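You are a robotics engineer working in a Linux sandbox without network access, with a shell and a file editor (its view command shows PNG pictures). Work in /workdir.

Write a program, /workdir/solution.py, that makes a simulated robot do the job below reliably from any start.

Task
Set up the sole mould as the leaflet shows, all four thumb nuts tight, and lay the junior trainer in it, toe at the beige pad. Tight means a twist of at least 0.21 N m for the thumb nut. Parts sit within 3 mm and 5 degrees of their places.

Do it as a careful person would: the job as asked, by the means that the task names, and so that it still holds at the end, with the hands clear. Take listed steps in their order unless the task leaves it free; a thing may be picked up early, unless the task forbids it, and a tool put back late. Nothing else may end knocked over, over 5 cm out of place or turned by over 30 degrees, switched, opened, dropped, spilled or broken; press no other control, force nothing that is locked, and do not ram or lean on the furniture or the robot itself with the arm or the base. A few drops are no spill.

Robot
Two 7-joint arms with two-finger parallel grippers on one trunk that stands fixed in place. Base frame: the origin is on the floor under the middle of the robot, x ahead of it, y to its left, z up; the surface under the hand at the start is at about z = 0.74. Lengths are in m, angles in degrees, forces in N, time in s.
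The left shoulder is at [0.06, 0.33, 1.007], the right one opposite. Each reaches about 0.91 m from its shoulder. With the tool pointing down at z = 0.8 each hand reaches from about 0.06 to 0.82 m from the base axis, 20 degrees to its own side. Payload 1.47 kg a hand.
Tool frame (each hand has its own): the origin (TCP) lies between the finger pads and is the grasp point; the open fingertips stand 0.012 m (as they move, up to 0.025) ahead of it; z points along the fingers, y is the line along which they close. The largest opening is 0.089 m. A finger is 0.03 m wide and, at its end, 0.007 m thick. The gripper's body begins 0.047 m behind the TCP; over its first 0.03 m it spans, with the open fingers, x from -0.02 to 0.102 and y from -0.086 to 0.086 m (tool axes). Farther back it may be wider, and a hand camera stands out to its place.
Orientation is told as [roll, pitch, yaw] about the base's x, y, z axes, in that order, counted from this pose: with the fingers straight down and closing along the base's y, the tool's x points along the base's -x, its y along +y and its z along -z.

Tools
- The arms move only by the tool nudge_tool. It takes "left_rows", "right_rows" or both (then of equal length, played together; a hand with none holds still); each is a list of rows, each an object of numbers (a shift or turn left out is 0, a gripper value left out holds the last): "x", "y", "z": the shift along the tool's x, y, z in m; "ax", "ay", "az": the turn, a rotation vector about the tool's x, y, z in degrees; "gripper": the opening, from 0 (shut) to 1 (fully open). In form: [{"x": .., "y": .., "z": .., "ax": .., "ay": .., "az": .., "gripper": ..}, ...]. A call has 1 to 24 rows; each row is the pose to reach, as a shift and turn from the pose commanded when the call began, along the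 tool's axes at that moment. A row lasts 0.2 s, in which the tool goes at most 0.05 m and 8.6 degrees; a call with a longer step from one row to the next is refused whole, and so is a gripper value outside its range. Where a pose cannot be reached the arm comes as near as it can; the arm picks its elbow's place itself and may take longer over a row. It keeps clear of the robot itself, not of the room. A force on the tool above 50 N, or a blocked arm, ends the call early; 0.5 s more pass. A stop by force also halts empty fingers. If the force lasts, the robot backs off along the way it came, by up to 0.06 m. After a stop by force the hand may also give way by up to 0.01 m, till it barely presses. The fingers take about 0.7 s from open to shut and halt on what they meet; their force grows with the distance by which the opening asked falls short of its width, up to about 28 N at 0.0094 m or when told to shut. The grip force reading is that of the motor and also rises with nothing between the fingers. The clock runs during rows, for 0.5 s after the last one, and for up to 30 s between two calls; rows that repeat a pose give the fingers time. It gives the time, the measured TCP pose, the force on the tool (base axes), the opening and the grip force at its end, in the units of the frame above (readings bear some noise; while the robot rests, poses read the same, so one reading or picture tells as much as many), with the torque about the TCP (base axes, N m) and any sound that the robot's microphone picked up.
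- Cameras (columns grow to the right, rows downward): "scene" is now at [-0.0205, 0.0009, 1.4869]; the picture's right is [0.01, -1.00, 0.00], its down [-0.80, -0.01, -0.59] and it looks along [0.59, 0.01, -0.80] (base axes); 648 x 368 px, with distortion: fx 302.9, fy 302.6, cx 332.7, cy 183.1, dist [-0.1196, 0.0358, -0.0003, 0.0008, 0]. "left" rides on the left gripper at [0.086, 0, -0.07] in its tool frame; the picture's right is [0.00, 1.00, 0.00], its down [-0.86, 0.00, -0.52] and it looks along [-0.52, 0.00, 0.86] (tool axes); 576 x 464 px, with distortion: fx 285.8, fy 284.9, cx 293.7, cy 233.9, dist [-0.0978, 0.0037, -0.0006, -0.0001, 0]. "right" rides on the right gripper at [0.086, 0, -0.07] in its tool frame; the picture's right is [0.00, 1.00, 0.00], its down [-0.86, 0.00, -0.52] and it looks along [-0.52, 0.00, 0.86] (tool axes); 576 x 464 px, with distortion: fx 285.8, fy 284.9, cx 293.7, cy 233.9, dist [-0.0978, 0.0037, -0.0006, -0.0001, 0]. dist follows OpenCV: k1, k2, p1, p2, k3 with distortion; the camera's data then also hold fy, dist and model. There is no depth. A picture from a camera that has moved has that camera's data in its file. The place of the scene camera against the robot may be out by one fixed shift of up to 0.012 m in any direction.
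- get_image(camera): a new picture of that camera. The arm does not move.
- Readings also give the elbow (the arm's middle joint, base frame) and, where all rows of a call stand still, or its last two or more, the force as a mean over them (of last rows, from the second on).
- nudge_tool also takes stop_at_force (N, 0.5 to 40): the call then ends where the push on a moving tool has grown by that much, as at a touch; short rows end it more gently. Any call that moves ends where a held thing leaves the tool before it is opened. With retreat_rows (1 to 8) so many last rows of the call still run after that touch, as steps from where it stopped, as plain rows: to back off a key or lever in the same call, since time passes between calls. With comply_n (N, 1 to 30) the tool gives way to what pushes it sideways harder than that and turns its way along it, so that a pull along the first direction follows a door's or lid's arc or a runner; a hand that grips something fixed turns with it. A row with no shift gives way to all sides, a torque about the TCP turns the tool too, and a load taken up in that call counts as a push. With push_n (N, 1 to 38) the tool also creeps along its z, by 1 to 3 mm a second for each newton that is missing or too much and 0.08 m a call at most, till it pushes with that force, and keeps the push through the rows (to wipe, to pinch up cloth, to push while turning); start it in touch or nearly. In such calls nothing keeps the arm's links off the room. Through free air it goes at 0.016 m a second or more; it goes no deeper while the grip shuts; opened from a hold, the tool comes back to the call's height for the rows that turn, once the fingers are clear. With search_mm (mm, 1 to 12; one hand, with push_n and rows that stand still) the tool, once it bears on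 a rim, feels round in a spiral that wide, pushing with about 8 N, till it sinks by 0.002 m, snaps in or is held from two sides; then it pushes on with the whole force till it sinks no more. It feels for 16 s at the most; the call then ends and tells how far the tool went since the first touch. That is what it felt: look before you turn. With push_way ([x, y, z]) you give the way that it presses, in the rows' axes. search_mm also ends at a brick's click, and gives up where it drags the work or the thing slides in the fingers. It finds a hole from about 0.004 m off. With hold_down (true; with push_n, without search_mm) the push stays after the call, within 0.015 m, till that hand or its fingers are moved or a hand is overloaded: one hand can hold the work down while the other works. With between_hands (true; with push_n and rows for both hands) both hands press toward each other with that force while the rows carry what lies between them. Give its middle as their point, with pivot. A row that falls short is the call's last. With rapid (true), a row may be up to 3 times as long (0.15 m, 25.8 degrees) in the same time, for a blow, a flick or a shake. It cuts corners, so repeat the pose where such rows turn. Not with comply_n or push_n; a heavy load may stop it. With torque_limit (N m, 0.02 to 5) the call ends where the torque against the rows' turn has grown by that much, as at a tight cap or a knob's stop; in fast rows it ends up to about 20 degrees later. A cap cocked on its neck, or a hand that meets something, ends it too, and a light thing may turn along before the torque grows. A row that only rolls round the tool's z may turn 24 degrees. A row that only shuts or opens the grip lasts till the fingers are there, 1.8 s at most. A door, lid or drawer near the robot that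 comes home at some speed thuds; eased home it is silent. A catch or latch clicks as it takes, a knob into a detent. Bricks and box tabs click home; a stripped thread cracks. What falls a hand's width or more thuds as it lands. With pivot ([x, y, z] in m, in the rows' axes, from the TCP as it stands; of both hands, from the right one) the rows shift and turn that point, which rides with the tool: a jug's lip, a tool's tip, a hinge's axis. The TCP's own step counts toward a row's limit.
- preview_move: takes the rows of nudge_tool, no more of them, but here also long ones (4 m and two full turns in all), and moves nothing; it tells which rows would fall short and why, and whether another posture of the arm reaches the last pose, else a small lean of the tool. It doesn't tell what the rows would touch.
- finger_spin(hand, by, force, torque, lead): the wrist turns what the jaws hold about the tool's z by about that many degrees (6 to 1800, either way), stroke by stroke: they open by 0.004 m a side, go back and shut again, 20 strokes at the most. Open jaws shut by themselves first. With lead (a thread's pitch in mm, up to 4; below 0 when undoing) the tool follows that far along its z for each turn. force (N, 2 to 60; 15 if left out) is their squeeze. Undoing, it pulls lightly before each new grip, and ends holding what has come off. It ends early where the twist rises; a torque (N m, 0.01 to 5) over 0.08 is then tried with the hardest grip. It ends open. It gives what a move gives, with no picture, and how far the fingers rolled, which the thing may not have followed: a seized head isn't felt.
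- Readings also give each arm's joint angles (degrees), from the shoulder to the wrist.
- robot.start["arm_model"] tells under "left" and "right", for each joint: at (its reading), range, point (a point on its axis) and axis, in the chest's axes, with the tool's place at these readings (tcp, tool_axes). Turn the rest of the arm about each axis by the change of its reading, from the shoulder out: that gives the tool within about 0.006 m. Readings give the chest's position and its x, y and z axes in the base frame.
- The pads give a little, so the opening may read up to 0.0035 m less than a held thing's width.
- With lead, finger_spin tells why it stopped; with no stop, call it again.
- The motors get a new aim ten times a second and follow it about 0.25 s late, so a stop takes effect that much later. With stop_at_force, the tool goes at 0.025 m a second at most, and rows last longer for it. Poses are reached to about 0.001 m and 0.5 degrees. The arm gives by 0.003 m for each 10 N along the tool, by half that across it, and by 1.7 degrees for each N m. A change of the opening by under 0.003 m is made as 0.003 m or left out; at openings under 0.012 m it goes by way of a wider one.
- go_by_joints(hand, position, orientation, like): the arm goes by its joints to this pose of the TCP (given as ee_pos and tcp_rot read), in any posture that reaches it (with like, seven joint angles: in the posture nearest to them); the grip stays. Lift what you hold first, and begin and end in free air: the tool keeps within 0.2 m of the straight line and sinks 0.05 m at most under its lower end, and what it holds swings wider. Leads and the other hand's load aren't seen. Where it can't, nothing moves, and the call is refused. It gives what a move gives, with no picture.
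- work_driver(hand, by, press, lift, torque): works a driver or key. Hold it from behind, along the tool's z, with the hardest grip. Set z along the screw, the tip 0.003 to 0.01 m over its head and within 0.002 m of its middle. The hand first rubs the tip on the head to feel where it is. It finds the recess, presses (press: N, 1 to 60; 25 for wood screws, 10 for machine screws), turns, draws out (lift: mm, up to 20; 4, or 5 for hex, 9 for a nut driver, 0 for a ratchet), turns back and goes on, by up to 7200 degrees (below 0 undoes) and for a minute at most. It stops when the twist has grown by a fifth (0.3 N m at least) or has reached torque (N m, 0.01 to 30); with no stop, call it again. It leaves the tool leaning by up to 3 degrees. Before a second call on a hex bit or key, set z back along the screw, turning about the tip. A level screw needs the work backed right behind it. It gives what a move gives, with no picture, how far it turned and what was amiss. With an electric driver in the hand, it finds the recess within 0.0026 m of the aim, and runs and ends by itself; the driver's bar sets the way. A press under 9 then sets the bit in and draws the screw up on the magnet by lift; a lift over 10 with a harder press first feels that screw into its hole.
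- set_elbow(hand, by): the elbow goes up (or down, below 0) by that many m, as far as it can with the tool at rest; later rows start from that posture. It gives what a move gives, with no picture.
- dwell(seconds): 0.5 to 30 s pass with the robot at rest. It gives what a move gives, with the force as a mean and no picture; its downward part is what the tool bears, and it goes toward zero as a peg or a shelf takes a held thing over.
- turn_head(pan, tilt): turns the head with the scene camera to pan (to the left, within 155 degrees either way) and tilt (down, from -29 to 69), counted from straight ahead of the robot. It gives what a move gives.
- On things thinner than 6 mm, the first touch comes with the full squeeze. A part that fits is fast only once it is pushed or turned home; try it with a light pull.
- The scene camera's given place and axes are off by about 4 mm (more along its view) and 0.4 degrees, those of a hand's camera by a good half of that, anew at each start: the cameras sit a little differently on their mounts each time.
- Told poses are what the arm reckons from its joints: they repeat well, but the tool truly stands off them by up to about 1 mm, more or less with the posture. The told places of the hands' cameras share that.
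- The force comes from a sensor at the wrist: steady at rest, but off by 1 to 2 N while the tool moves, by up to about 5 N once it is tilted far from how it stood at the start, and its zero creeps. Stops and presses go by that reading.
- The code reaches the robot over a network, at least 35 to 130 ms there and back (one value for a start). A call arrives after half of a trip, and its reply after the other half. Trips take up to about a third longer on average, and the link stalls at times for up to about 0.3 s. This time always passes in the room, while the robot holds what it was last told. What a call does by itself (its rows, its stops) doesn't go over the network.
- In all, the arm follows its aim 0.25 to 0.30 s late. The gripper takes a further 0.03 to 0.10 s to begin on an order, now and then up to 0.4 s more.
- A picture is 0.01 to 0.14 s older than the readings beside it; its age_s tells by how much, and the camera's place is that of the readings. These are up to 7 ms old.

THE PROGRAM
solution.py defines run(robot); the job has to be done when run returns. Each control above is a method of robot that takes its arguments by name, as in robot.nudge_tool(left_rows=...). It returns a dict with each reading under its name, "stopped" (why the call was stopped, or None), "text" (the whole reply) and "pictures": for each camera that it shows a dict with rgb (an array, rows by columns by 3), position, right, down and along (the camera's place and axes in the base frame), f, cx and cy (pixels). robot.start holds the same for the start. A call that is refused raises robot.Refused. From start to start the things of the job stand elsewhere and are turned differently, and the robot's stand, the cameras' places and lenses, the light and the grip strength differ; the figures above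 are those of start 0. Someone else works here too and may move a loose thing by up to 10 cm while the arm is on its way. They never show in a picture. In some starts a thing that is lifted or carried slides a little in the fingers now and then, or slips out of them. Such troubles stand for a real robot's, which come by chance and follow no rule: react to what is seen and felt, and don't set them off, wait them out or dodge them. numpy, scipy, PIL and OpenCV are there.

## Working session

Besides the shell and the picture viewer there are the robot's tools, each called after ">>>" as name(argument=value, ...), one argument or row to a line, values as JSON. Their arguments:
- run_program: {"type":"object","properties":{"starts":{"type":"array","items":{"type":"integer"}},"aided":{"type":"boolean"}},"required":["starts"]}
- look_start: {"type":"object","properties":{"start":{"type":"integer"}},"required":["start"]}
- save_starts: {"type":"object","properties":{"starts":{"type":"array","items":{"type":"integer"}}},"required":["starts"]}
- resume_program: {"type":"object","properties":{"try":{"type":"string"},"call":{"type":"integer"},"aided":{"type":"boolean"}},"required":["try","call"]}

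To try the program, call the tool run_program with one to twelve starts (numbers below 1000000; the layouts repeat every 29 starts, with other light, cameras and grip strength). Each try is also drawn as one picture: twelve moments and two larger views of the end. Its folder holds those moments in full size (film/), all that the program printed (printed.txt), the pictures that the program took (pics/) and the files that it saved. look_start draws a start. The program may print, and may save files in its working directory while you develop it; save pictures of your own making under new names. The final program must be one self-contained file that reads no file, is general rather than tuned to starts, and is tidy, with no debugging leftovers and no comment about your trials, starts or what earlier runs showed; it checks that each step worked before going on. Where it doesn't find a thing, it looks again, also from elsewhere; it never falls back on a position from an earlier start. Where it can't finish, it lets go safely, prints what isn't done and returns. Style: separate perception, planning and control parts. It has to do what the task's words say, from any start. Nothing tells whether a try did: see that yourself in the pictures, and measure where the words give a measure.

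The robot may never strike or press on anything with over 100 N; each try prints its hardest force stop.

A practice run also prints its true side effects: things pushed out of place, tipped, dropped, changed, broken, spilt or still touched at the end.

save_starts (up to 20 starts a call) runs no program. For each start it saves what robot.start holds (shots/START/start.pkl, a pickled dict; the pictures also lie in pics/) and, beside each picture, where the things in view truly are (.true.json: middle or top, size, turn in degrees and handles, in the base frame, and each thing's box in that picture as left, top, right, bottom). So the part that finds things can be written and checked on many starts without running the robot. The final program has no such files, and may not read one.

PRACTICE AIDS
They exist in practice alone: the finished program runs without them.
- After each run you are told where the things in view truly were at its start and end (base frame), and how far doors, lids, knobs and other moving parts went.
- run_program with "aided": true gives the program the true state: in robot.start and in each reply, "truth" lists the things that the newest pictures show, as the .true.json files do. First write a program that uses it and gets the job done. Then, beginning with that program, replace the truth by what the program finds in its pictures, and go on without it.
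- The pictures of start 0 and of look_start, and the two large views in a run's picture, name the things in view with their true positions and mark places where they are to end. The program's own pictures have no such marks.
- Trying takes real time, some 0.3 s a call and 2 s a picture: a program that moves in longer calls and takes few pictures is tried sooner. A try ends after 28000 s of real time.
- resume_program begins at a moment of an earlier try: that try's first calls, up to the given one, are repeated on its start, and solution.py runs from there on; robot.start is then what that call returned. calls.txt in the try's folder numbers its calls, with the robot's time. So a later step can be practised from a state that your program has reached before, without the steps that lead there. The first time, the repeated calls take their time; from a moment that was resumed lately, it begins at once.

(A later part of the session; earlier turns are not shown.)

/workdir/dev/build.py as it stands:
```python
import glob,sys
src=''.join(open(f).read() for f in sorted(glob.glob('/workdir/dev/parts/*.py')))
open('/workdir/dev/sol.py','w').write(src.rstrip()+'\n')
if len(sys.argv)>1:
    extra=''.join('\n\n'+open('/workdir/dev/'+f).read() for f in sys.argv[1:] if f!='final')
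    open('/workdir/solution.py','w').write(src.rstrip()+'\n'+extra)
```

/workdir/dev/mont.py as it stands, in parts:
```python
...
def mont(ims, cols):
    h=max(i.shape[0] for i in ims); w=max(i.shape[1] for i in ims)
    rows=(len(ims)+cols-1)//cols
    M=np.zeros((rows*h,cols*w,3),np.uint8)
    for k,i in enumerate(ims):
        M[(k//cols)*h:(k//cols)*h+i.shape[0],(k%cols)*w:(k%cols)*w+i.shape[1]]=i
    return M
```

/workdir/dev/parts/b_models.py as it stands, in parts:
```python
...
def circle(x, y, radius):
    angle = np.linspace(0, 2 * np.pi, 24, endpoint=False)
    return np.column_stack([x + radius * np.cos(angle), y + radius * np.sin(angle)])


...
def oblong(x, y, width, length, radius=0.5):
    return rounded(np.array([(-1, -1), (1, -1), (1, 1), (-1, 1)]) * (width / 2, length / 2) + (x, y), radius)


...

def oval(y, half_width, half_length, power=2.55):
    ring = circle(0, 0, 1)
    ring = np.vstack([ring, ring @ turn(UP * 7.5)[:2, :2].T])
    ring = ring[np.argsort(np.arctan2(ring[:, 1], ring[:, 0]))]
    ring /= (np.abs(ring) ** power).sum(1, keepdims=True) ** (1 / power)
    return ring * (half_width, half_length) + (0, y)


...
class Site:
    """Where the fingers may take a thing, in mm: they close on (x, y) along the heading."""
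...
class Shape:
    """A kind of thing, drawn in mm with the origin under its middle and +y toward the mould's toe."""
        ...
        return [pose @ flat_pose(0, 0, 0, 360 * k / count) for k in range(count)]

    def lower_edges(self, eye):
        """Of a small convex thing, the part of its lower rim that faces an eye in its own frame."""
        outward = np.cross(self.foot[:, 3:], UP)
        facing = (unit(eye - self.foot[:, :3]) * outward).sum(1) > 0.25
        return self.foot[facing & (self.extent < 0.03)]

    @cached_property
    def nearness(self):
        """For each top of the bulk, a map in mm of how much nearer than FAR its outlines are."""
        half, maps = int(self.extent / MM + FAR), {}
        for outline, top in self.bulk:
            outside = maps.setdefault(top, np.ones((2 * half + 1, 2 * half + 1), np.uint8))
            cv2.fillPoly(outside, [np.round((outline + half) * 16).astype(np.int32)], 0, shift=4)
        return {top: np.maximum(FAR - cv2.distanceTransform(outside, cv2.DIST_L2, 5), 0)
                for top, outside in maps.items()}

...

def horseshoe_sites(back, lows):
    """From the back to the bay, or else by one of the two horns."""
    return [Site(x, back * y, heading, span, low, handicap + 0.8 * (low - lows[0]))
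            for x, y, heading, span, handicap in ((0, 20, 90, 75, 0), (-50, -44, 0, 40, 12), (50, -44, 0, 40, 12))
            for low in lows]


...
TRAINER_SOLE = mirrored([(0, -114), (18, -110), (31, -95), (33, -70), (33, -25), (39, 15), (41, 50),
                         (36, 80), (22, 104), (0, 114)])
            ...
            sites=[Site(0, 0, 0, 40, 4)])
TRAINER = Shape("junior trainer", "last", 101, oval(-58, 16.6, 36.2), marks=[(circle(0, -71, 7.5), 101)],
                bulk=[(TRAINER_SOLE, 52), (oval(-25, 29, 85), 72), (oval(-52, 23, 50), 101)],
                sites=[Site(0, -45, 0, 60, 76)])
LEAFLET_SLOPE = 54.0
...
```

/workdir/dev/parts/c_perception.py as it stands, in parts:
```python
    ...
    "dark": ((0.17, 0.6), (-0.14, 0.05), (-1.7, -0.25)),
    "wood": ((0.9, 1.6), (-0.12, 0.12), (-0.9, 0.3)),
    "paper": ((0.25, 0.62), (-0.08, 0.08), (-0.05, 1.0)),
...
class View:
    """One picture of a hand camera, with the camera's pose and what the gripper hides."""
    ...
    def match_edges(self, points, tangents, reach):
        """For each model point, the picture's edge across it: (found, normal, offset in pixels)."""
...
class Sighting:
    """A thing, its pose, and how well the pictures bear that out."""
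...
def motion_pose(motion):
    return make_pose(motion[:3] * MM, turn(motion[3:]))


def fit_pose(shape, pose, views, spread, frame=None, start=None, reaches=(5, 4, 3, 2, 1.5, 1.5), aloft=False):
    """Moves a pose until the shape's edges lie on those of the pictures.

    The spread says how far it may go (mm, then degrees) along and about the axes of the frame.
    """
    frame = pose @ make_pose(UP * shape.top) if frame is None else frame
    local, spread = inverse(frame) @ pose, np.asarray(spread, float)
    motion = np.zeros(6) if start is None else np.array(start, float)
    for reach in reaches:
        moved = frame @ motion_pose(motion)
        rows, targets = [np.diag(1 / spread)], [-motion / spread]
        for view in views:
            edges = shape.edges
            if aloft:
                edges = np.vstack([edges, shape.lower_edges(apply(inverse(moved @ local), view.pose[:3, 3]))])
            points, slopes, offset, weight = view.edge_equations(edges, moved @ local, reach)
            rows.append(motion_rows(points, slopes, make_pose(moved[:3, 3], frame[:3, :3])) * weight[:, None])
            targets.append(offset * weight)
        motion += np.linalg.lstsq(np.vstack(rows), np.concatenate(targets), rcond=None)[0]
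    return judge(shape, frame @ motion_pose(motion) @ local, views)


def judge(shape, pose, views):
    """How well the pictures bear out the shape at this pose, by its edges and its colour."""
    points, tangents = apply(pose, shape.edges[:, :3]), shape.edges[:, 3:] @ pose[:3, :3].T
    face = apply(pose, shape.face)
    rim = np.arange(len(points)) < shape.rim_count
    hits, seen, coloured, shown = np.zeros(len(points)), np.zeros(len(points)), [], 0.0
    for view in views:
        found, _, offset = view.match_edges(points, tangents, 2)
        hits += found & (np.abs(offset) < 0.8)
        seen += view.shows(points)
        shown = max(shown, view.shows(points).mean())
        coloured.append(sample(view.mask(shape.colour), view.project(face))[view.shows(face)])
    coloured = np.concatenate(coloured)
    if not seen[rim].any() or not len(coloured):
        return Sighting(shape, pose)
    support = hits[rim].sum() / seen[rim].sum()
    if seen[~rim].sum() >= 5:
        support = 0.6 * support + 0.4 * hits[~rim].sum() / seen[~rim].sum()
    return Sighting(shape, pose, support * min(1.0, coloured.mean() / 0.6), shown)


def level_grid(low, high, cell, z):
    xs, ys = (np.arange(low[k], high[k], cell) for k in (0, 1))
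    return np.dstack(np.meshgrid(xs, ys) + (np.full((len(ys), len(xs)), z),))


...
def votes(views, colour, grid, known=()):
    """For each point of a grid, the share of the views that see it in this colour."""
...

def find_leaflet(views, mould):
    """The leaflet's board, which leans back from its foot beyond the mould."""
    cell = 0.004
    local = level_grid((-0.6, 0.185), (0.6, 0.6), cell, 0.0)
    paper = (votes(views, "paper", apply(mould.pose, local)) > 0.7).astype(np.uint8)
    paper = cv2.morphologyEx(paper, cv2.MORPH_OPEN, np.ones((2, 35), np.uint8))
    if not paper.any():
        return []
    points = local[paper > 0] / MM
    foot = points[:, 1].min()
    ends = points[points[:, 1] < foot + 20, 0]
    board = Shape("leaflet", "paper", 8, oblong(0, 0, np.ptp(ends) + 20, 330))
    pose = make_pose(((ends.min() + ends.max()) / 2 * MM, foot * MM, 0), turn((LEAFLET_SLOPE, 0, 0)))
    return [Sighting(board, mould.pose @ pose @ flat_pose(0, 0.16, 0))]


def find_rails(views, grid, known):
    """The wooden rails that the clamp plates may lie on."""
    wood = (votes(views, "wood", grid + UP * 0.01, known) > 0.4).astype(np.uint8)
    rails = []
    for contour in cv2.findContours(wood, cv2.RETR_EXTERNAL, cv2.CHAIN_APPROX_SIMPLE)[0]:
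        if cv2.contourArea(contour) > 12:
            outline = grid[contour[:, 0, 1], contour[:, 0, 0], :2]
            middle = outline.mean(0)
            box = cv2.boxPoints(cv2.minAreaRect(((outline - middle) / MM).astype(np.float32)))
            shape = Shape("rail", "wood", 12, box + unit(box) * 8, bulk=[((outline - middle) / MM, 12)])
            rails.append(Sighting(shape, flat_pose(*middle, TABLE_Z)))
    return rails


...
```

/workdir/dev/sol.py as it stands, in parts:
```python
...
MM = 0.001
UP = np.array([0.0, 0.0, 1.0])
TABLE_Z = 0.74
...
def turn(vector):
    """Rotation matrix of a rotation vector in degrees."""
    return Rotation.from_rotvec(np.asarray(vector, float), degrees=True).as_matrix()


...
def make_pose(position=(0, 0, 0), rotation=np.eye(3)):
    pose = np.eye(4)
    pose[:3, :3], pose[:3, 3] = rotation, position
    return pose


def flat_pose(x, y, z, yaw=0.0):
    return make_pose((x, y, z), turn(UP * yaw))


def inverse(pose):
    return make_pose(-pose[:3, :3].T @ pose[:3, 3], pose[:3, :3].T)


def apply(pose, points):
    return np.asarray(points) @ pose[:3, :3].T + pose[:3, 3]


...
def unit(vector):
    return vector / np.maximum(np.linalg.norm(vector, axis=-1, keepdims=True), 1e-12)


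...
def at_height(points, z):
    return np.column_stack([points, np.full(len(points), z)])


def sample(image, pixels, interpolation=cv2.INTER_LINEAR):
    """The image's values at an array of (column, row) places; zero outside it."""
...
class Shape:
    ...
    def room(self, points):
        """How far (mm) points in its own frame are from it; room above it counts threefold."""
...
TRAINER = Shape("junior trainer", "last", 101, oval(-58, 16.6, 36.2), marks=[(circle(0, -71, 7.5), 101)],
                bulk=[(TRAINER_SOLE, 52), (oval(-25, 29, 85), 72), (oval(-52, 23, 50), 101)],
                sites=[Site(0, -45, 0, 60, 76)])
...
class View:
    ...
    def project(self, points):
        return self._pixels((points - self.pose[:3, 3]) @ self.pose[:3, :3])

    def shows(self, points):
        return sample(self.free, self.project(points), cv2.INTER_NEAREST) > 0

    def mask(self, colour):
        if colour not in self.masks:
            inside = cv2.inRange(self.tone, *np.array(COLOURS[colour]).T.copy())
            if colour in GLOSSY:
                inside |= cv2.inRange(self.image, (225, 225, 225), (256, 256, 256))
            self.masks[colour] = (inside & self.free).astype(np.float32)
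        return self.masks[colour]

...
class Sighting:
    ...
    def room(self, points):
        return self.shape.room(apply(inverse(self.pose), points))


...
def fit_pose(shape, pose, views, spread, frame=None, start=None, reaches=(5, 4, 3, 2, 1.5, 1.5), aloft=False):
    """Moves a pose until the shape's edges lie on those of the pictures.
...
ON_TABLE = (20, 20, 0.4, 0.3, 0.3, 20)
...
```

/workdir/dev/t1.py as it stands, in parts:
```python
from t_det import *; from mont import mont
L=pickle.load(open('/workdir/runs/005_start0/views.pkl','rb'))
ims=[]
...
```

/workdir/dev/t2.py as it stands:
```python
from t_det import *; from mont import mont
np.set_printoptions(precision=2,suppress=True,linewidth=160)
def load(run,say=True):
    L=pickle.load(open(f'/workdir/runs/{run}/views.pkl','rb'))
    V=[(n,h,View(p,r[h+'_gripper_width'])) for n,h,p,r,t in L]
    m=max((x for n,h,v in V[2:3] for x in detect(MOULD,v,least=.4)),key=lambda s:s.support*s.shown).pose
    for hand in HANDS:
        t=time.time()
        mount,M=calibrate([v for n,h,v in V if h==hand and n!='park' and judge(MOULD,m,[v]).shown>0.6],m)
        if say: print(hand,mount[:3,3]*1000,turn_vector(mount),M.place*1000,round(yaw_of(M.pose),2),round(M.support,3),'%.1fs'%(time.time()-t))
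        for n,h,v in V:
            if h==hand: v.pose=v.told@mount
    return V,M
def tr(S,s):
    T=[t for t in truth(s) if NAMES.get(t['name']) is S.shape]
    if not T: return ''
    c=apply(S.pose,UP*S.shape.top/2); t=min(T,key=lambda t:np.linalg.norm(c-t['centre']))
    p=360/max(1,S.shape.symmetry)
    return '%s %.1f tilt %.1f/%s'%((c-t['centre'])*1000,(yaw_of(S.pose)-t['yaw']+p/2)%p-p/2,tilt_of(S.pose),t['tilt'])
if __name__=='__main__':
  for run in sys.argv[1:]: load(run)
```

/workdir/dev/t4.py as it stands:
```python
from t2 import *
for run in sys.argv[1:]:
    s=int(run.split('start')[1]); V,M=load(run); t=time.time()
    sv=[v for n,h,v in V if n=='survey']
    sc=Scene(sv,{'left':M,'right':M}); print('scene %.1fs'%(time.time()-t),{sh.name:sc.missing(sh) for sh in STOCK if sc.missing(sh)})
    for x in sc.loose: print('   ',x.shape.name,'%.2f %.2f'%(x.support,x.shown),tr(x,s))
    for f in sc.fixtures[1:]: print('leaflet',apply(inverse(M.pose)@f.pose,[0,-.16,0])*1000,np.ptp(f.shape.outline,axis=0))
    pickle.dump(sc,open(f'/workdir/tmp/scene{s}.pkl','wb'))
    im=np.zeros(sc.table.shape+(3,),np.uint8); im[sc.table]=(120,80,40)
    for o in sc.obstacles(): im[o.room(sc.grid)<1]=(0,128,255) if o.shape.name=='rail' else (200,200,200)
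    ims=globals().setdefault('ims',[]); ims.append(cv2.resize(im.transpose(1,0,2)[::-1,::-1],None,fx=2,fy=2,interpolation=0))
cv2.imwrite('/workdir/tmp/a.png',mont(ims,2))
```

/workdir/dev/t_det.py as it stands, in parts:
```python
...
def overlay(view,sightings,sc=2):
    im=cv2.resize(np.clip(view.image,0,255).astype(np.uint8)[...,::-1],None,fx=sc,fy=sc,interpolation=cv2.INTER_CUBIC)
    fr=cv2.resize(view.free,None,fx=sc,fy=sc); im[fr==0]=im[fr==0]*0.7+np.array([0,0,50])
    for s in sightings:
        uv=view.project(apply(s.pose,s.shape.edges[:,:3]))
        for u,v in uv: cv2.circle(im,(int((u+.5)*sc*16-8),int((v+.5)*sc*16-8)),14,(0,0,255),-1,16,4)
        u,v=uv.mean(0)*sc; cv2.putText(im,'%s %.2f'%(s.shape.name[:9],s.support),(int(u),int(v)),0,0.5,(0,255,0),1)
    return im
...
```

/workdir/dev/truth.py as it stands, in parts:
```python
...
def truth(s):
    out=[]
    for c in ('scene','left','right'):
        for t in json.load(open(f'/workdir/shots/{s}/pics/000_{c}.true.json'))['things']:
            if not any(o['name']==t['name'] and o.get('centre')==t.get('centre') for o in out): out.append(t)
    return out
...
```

View /workdir/tmp/a.png

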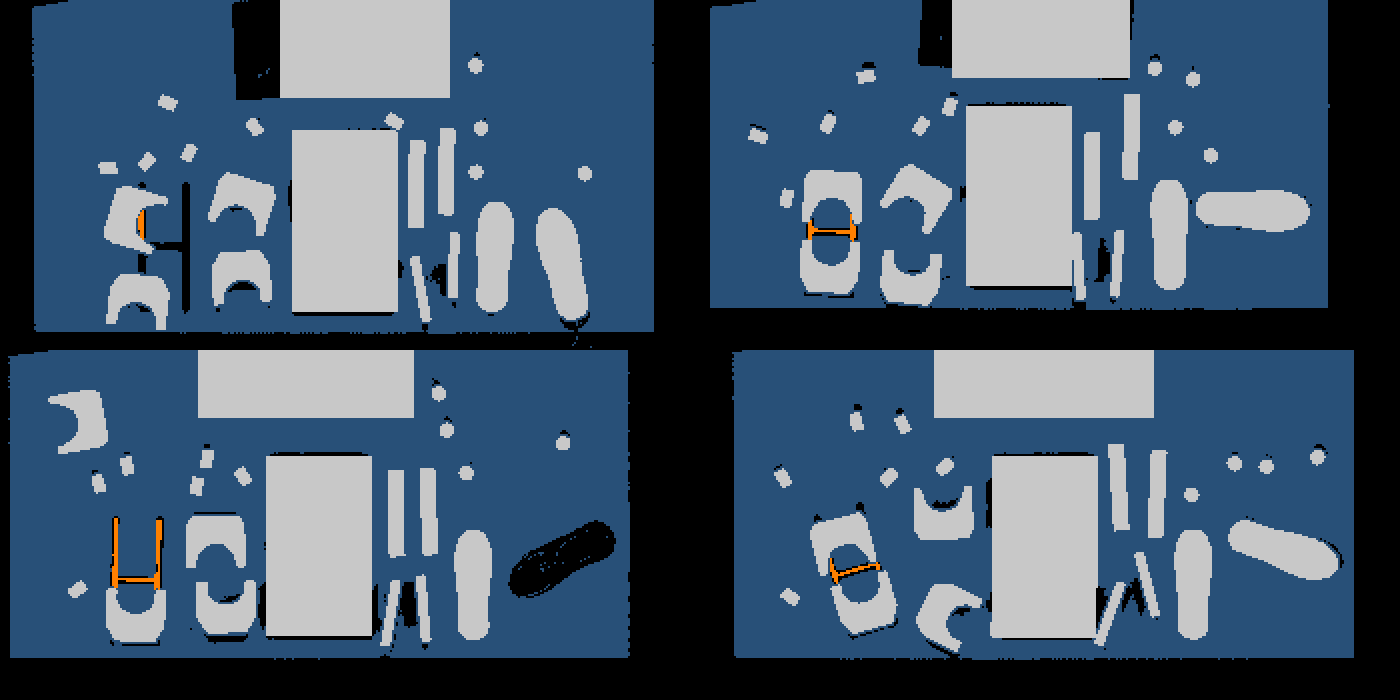

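```bash
cd /workdir/dev && cat > t3.py <<'E'
from t2 import *
import sol
for run in ('007_start1','007_start9','007_start13','007_start20'):
    s=int(run.split('start')[1]); V,M=load(run,False); sc=pickle.load(open(f'/workdir/tmp/scene{s}.pkl','rb'))
    T=[x for x in truth(s) if x['name']=='junior trainer'][0]; P=flat_pose(*T['centre'][:2],0.74,T['yaw'])
    for n,h,v in V:
        f=apply(P,TRAINER.face)
        if v.shows(f).mean()>0.6:
            t=sample(v.tone,v.project(f))[v.shows(f)]; x=fit_pose(TRAINER,P,[v],ON_TABLE); print(s,n,np.percentile(t,[25,50,75],axis=0).T.tolist().__repr__()[:0],np.percentile(t,[25,50,75],axis=0).T.ravel(),'%.2f'%x.support,tr(x,s),'%.2f'%sample(v.mask('last'),v.project(f))[v.shows(f)].mean())
    unk=~sc.table; 
    for o in sc.things: unk&=o.room(sc.grid)>4
    unk&=(sc.grid[...,1]>0.28)&(sc.grid[...,1]<0.5)&(sc.grid[...,0]>0.42)&(sc.grid[...,0]<0.7)
    for n,h,v in V[:2]:
        f=sc.grid[unk]+UP*0.012; t=sample(v.tone,v.project(f))[v.shows(f)]; print('  wood',np.percentile(t,[25,50,75],axis=0).T.ravel())
E
python3 t3.py
```

```text
1 survey  [0.49 0.49 0.5  0.09 0.1  0.1  0.21 0.35 0.37] 0.94 [ 0.43  0.06 -0.45] 0.3 tilt 0.1/0 0.90
1 park  [0.5  0.51 0.52 0.1  0.11 0.11 0.15 0.41 0.45] 0.90 [-0.5  -2.14 -0.47] -0.5 tilt 0.0/0 0.80
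  wood [ 0.29  0.76  0.93 -0.04 -0.03 -0.01 -0.23 -0.13 -0.05]
  wood [ 0.45  0.81  0.95 -0.04 -0.03  0.   -0.28 -0.19 -0.04]
9 survey  [0.5  0.5  0.51 0.08 0.09 0.1  0.22 0.36 0.39] 0.78 [ 1.59  1.81 -0.44] 0.9 tilt 0.1/0 0.91
9 survey  [0.5  0.5  0.5  0.08 0.09 0.1  0.19 0.35 0.39] 0.63 [ 2.29  0.8  -0.5 ] 1.7 tilt 0.0/0 0.92
  wood [ 0.52  0.85  0.93 -0.04 -0.03 -0.02 -0.28 -0.19 -0.11]
  wood [ 0.45  0.89  0.95 -0.04 -0.03 -0.02 -0.3  -0.2  -0.1 ]
13 survey  [0.5  0.51 0.51 0.09 0.1  0.1  0.15 0.33 0.38] 0.60 [-2.6  -2.33 -0.5 ] 3.9 tilt 0.0/0 0.88
  wood [ 0.52  0.85  0.94 -0.03 -0.01  0.01 -0.28 -0.19 -0.1 ]
  wood [ 0.54  0.86  0.97 -0.03 -0.01  0.01 -0.22 -0.12 -0.03]
20 survey  [0.51 0.51 0.52 0.09 0.1  0.1  0.04 0.34 0.37] 0.74 [-0.76  1.66 -0.45] -1.5 tilt 0.0/0 0.83
  wood [ 0.38  0.77  0.92 -0.05 -0.04 -0.02 -0.31 -0.22 -0.15]
  wood [ 0.26  0.74  0.96 -0.05 -0.03 -0.02 -0.28 -0.17 -0.07]
```

```bash
cd /workdir/dev && cat > t3.py <<'E'
from t2 import *
ims=[]
for run in ('007_start1','007_start9','007_start13','007_start20'):
    s=int(run.split('start')[1]); V,M=load(run,False)
    T=[x for x in truth(s) if x['name']=='junior trainer'][0]; P=flat_pose(*T['centre'][:2],0.74,T['yaw'])
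    v=[v for n,h,v in V if n=='survey'][3]
    im=overlay(v,[Sighting(TRAINER,P)],5); c=v.project(apply(P,np.array([[0,-.058,.101]])))[0]*5
    im=cv2.copyMakeBorder(im,300,300,300,300,0); ims.append(im[int(c[1]):int(c[1])+600,int(c[0])+50:int(c[0])+550])
cv2.imwrite('/workdir/tmp/a.png',mont(ims,4))
E
python3 t3.py
```

```text
(no output)
```

View /workdir/tmp/a.png

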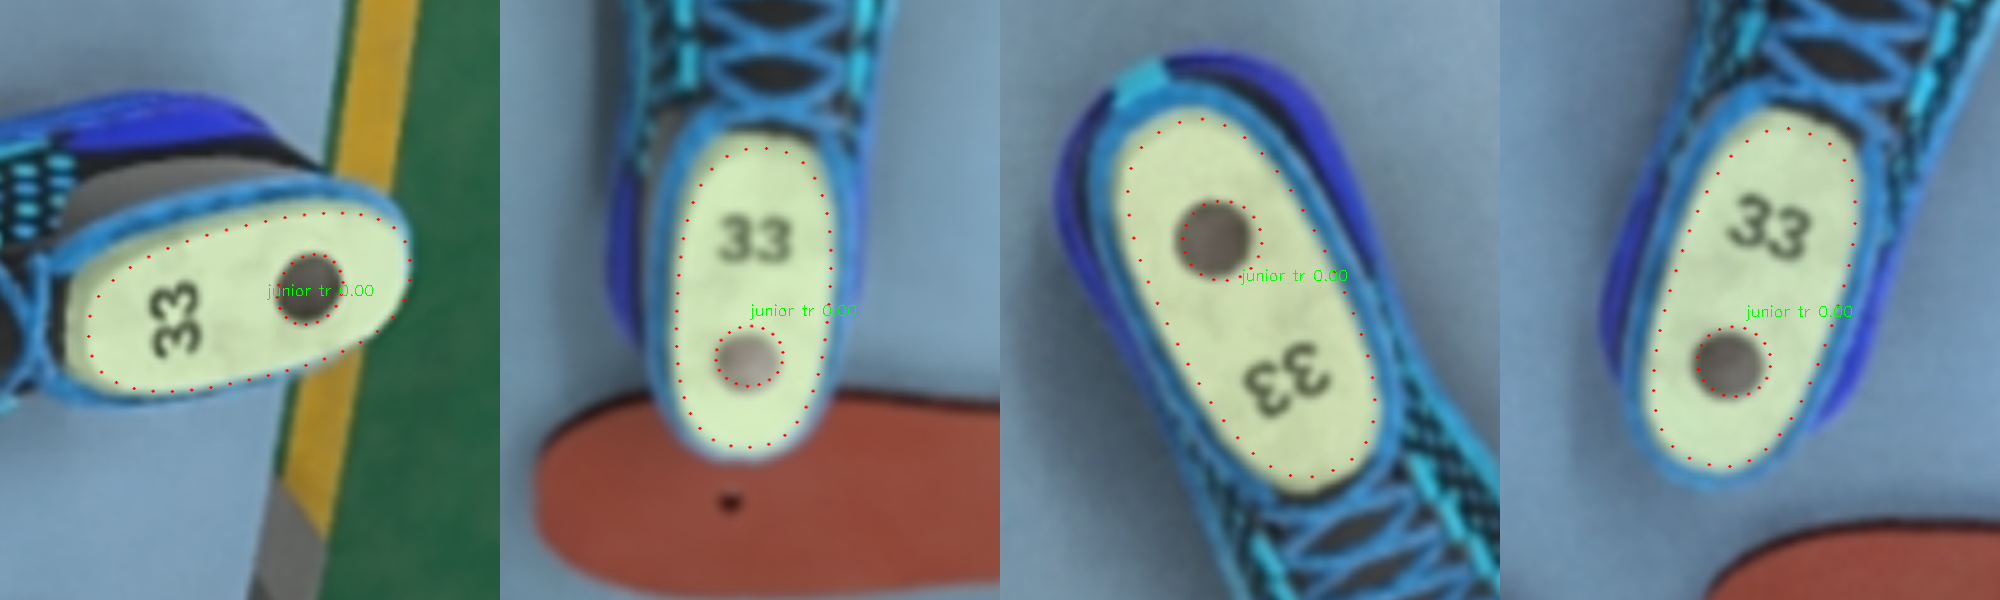

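```bash
cd /workdir/dev && cat > t_shoe.py <<'E'
from t2 import *
from scipy.optimize import least_squares
L=pickle.load(open('/workdir/runs/005_start0/views.pkl','rb'))
mount=motion_pose(np.array([-1.72,-.31,-3.32,-.27,-.14,.05]))
data=[(0,View(p,r[h+'_gripper_width'],mount)) for n,h,p,r,t in L[50:53]]
for s in (1,9,13,20):
    V,M=load(f'007_start{s}',False); data.append((s,[v for n,h,v in V if n=='survey'][3]))
ss=sorted({s for s,v in data}); P0={}
for s in ss:
    T=[x for x in truth(s) if x['name']=='junior trainer'][0]; P0[s]=flat_pose(*T['centre'][:2],0.7408,T['yaw'])
C=[]
for s,v in data:
    R=cv2.resize(v.image[...,0],None,fx=4,fy=4,interpolation=cv2.INTER_CUBIC)
    c=(v.project(apply(P0[s],np.array([[0,-.05,.101],[0,-.071,.101]])))+.5)*4-.5
    top=np.percentile(R[int(c[0,1])-30:int(c[0,1])+30,int(c[0,0])-30:int(c[0,0])+30],80)
    cs=cv2.findContours((R>0.5*top+30).astype(np.uint8),cv2.RETR_EXTERNAL,cv2.CHAIN_APPROX_NONE)[0]
    k=[k for k in cs if cv2.pointPolygonTest(k,tuple(c[0]),False)>0][0][::6,0]
    pts=(k+.5)/4-.5; pts=pts[sample(v.free,pts,0)>0]; C.append(pts)
def ov(y,w,l,p,egg):
    a=np.linspace(0,2*np.pi,120,endpoint=False); r=np.c_[np.cos(a),np.sin(a)]; r/=(np.abs(r)**p).sum(1,keepdims=True)**(1/p)
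    return np.c_[r[:,0]*w*(1+egg*r[:,1]),r[:,1]*l+y]
def res(x):
    out=[]
    for (s,v),pts in zip(data,C):
        d=x[12+3*ss.index(s):][:3]; P=P0[s]@flat_pose(d[0]*MM,d[1]*MM,0,d[2])
        lo=ov(*x[5:10]); uv=v.project(apply(P,np.vstack([at_height(ov(*x[:5]),101),np.c_[lo,x[10]+x[11]*(lo[:,1]+58)]])*MM))
        from scipy.spatial import ConvexHull
        eq=ConvexHull(uv).equations; out.append((pts@eq[:,:2].T+eq[:,2]).max(1))
    return np.r_[np.concatenate(out),x[12:]*3]
x0=np.r_[-58,16,36,2.5,0,-57,18.5,39,2.5,0,93,0,np.zeros(3*len(ss))]
r=least_squares(res,x0,loss='soft_l1',f_scale=0.4,diff_step=None); print(r.x[:12],r.x[12:].reshape(-1,3),np.median(np.abs(r.fun)),np.percentile(np.abs(r.fun),90))
E
python3 t_shoe.py
```

```text
[-78.38  28.83  71.18  31.09  -1.03 -64.67   1.01  32.38  12.33  -1.52 104.16   1.51] [[ 18.26 -28.43 -26.32]
 [ -0.15   0.42  -3.4 ]
 [-10.03   8.22  14.8 ]
 [ -0.54  -7.52   1.62]
 [ -0.06  -3.61  -0.26]] 9.426628086074857 33.21183168553701
```

```bash
cd /workdir/dev && python3 - <<'E'
s=open('t_shoe.py').read()
s=s.replace("R=cv2.resize(v.image[...,0],","R=cv2.resize(v.image[...,0]*cv2.dilate(cv2.morphologyEx(v.mask('last'),cv2.MORPH_OPEN,np.ones((3,3))),np.ones((7,7))),")
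s=s.replace("C.append(pts)","C.append(pts); print(s,len(pts),top)")
s+='''
ims=[]
for (s,v),pts in zip(data,C):
    im=overlay(v,[],3); x=r.x; d=x[12+3*ss.index(s):][:3]; P=P0[s]@flat_pose(d[0]*MM,d[1]*MM,0,d[2]); lo=ov(*x[5:10])
    for u in pts: cv2.circle(im,tuple(((u+.5)*3).astype(int).tolist()),1,(0,0,255),-1)
    for o,col in ((at_height(ov(*x[:5]),101),(0,255,0)),(np.c_[lo,x[10]+x[11]*(lo[:,1]+58)],(255,0,255))): cv2.polylines(im,[((v.project(apply(P,o*MM))+.5)*3).astype(np.int32)],True,col)
    c=pts.mean(0)*3; im=cv2.copyMakeBorder(im,250,250,250,250,0); ims.append(im[int(c[1]):int(c[1])+500,int(c[0]):int(c[0])+500])
cv2.imwrite('/workdir/tmp/a.png',mont(ims,4))
'''
open('t_shoe.py','w').write(s)
E
python3 t_shoe.py
```

```text
0 189 239.05075
0 161 201.08147
0 202 209.12463
1 115 206.74486
9 114 208.96953
13 118 203.60605
20 113 201.09993
[-57.83  16.79  37.09   2.77  -0.02 -58.14  17.6   38.89   2.67   0.01  94.44   0.05] [[-1.89  0.18  0.5 ]
 [ 0.34  0.83  0.  ]
 [ 0.11 -1.78  0.12]
 [ 0.65 -0.01  0.46]
 [-0.58 -0.14 -0.12]] 0.22325043754150897 0.8717985083502895
```

View /workdir/tmp/a.png

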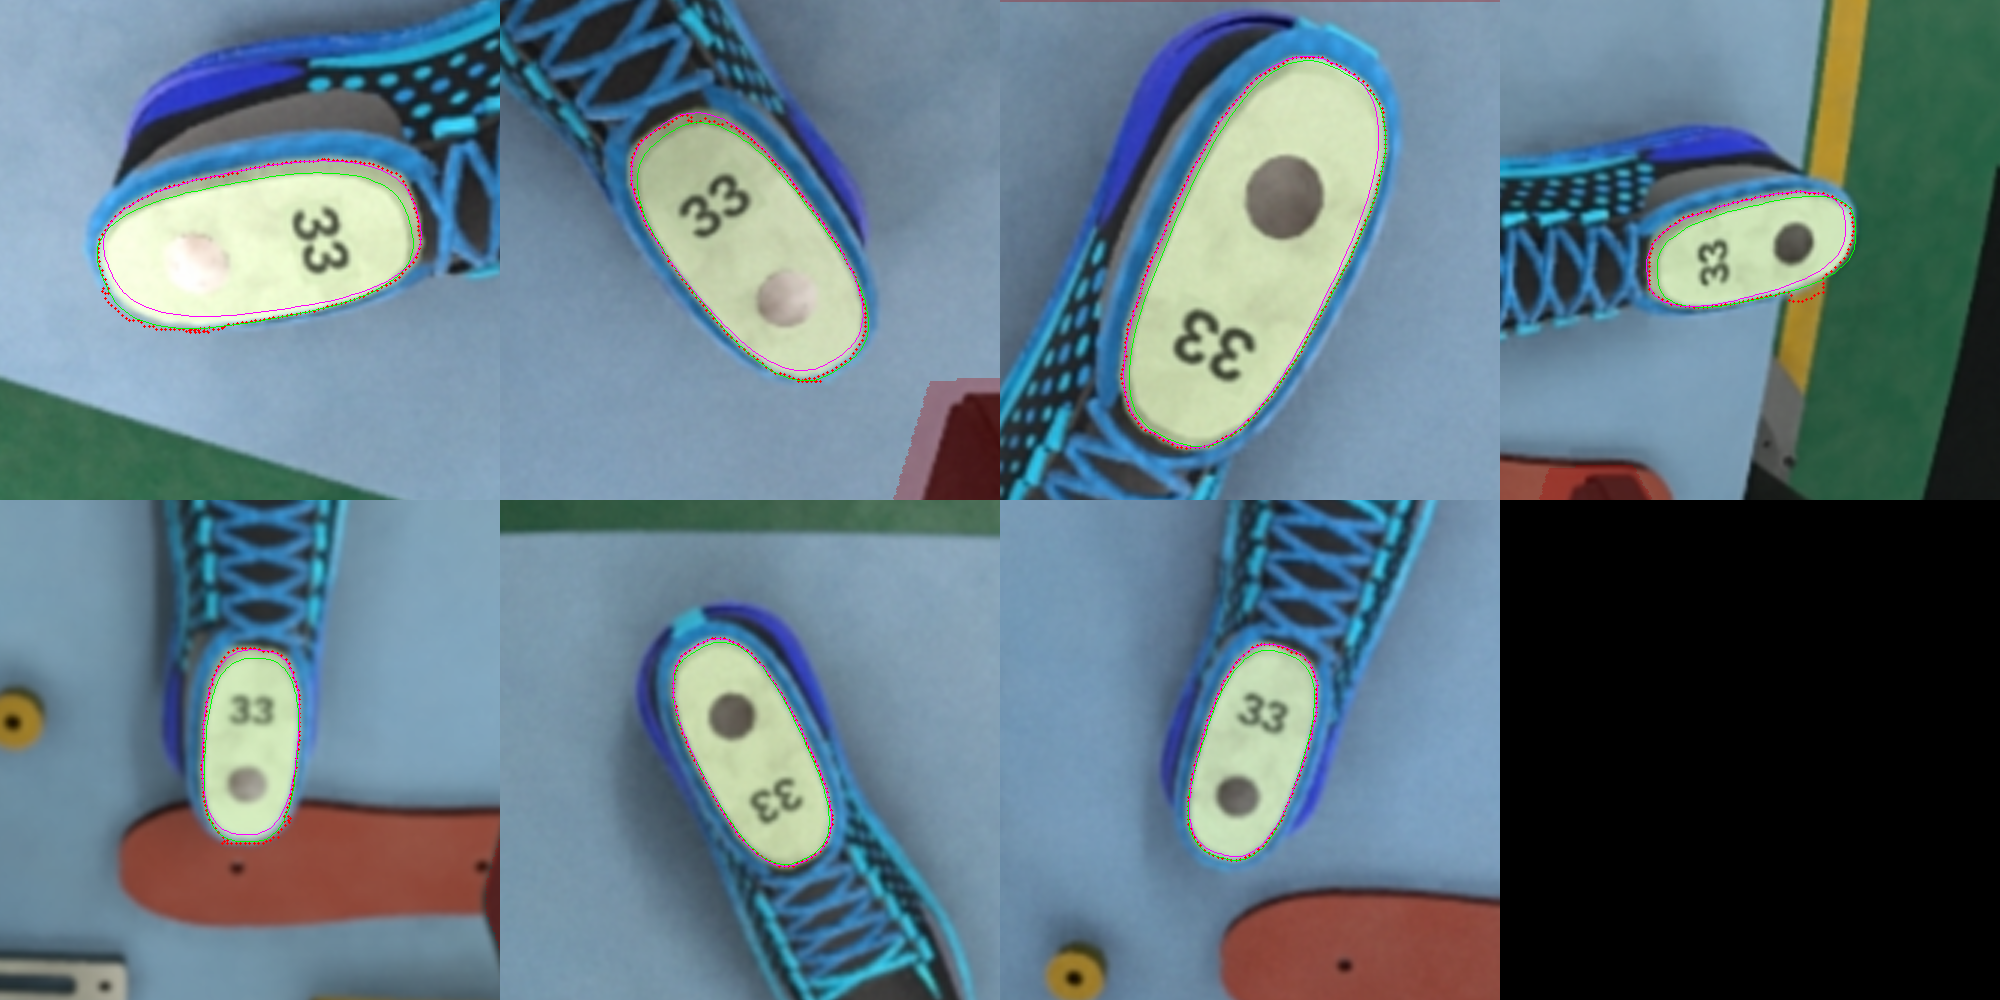

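```bash
cd /workdir/dev && python3 - <<'E'
p='/workdir/dev/parts/b_models.py'
s=open(p).read()
s=s.replace('power=2.55','power=2.7')
i=s.index('    def lower_edges'); j=s.index('    @cached_property\n    def nearness')
s=s[:i]+'''    def edges_from(self, eye, aloft=False):
        """The edges for an eye in its own frame; a small thing in the air shows its lower rim too."""
        if not aloft or self.extent > 0.03:
            return self.edges
        facing = (unit(eye - self.foot[:, :3]) * np.cross(self.foot[:, 3:], UP)).sum(1)
        return np.vstack([self.edges, self.foot[facing > 0.25]])

'''+s[j:]
s=s.replace('''def horseshoe_sites''','''class Lasted(Shape):
    """A shoe, known by the pale last in it: where the last's side is in view, the collar bounds it."""

    def edges_from(self, eye, aloft=False):
        edges = self.edges.copy()
        rim = edges[:self.rim_count]
        side = (rim[:, :3] - rim[:, :3].mean(0)) * 0.052 - UP * 0.0065
        facing = ((eye - rim[:, :3]) * np.cross(side, rim[:, 3:])).sum(1) > 0
        rim[facing, :3] += side[facing]
        return edges


def horseshoe_sites''')
s=s.replace('''TRAINER = Shape("junior trainer", "last", 101, oval(-58, 16.6, 36.2), marks=[(circle(0, -71, 7.5), 101)],
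                bulk=[(TRAINER_SOLE, 52), (oval(-25, 29, 85), 72), (oval(-52, 23, 50), 101)],
                sites=[Site(0, -45, 0, 60, 76)])''','''TRAINER = Lasted("junior trainer", "last", 101, oval(-57.9, 16.5, 36.8), marks=[(circle(0, -71, 7.5), 101)],
                 bulk=[(TRAINER_SOLE, 52), (oval(-25, 29, 85), 72), (oval(-52, 23, 50), 101)],
                 sites=[Site(0, -40, 0, 60, 76)])''')
open(p,'w').write(s)

p='/workdir/dev/parts/c_perception.py'
s=open(p).read()
s=s.replace('''            edges = shape.edges
            if aloft:
                edges = np.vstack([edges, shape.lower_edges(apply(inverse(moved @ local), view.pose[:3, 3]))])
''','''            edges = shape.edges_from(apply(inverse(moved @ local), view.pose[:3, 3]), aloft)
''')
s=s.replace('''    points, tangents = apply(pose, shape.edges[:, :3]), shape.edges[:, 3:] @ pose[:3, :3].T
    face = apply(pose, shape.face)
    rim = np.arange(len(points)) < shape.rim_count
    hits, seen, coloured, shown = np.zeros(len(points)), np.zeros(len(points)), [], 0.0
    for view in views:
        found, _, offset = view.match_edges(points, tangents, 2)
''','''    face = apply(pose, shape.face)
    rim = np.arange(len(shape.edges)) < shape.rim_count
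    hits, seen, coloured, shown = np.zeros(len(rim)), np.zeros(len(rim)), [], 0.0
    for view in views:
        edges = shape.edges_from(apply(inverse(pose), view.pose[:3, 3]))
        points = apply(pose, edges[:, :3])
        found, _, offset = view.match_edges(points, edges[:, 3:] @ pose[:3, :3].T, 2)
''')
s=s.replace('"wood": ((0.9, 1.6), (-0.12, 0.12), (-0.9, 0.3))','"wood": ((0.62, 1.2), (-0.11, 0.04), (-0.7, 0.15))')
i=s.index('def find_leaflet'); j=s.index('def find_rails')
s=s[:i]+'''def find_leaflet(views, mould):
    """The leaflet's board, which hides the table beyond the mould and leans back from its foot."""
    local = level_grid((-0.6, 0.185), (0.6, 0.4), 0.004, 0.0)
    grid = apply(mould.pose, local)
    hidden = (votes(views, "table", grid) < 0.3).astype(np.uint8)
    labels = cv2.connectedComponents(cv2.morphologyEx(hidden, cv2.MORPH_OPEN, np.ones((13, 13), np.uint8)))[1]
    paper = np.bincount(labels.ravel(), (votes(views, "paper", grid) * (labels > 0)).ravel())
    if paper.max() < 300:
        return []
    board = labels == paper.argmax()
    columns = np.nonzero(board.any(0))[0]
    foot = local[board.argmax(0)[columns], columns, :2]
    dx, dy, x, y = cv2.fitLine(foot.astype(np.float32), cv2.DIST_L1, 0, 0.001, 0.001).ravel()
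    ends = foot[np.abs(foot[:, 1] - y - (foot[:, 0] - x) * dy / dx) < 0.02, 0]
    middle = (ends.min() + ends.max()) / 2
    hinge = flat_pose(middle, y + (middle - x) * dy / dx, 0, np.degrees(np.arctan(dy / dx)))
    pose = mould.pose @ hinge @ make_pose(rotation=turn((LEAFLET_SLOPE, 0, 0))) @ flat_pose(0, 0.16, 0)
    return [Sighting(Shape("leaflet", "paper", 6, oblong(0, 0, np.ptp(ends) / MM + 16, 330)), pose)]


'''+s[j:]
s=s.replace('''            box = cv2.boxPoints(cv2.minAreaRect(((outline - middle) / MM).astype(np.float32)))
            shape = Shape("rail", "wood", 12, box + unit(box) * 8, bulk=[((outline - middle) / MM, 12)])
            rails.append(Sighting(shape, flat_pose(*middle, TABLE_Z)))''','''            shape = Shape("rail", "wood", 12, oblong(0, 0, 10, 10), bulk=[((outline - middle) / MM, 12)])
            rails.append(Sighting(shape, flat_pose(*middle, TABLE_Z)))''')
open(p,'w').write(s)
E
python3 build.py; sed -i "s/for x in sc.loose: print/for x in [x for x in sc.loose if x.shape is TRAINER]: print/" t4.py;  python3 t4.py 007_start1 007_start9 007_start13 007_start20 | grep -v '^left\|^right'
```

```text
scene 15.6s {}
    junior trainer 0.80 1.00 [ 0.15  0.74 -0.49] 0.9 tilt 0.0/0
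leaflet [ -6.   253.25   0.  ] [436. 330.]
scene 10.7s {}
    junior trainer 0.90 1.00 [-2.2   2.03 -0.46] -1.9 tilt 0.0/0
leaflet [ 14.   247.74   0.  ] [428. 330.]
scene 10.1s {}
    junior trainer 0.79 1.00 [ 1.12 -0.46 -0.44] 0.3 tilt 0.0/0
leaflet [-28. 261.  -0.] [432. 330.]
scene 14.9s {}
    junior trainer 0.90 1.00 [-0.3   1.2  -0.43] -1.2 tilt 0.0/0
leaflet [  0. 261.   0.] [432. 330.]
```

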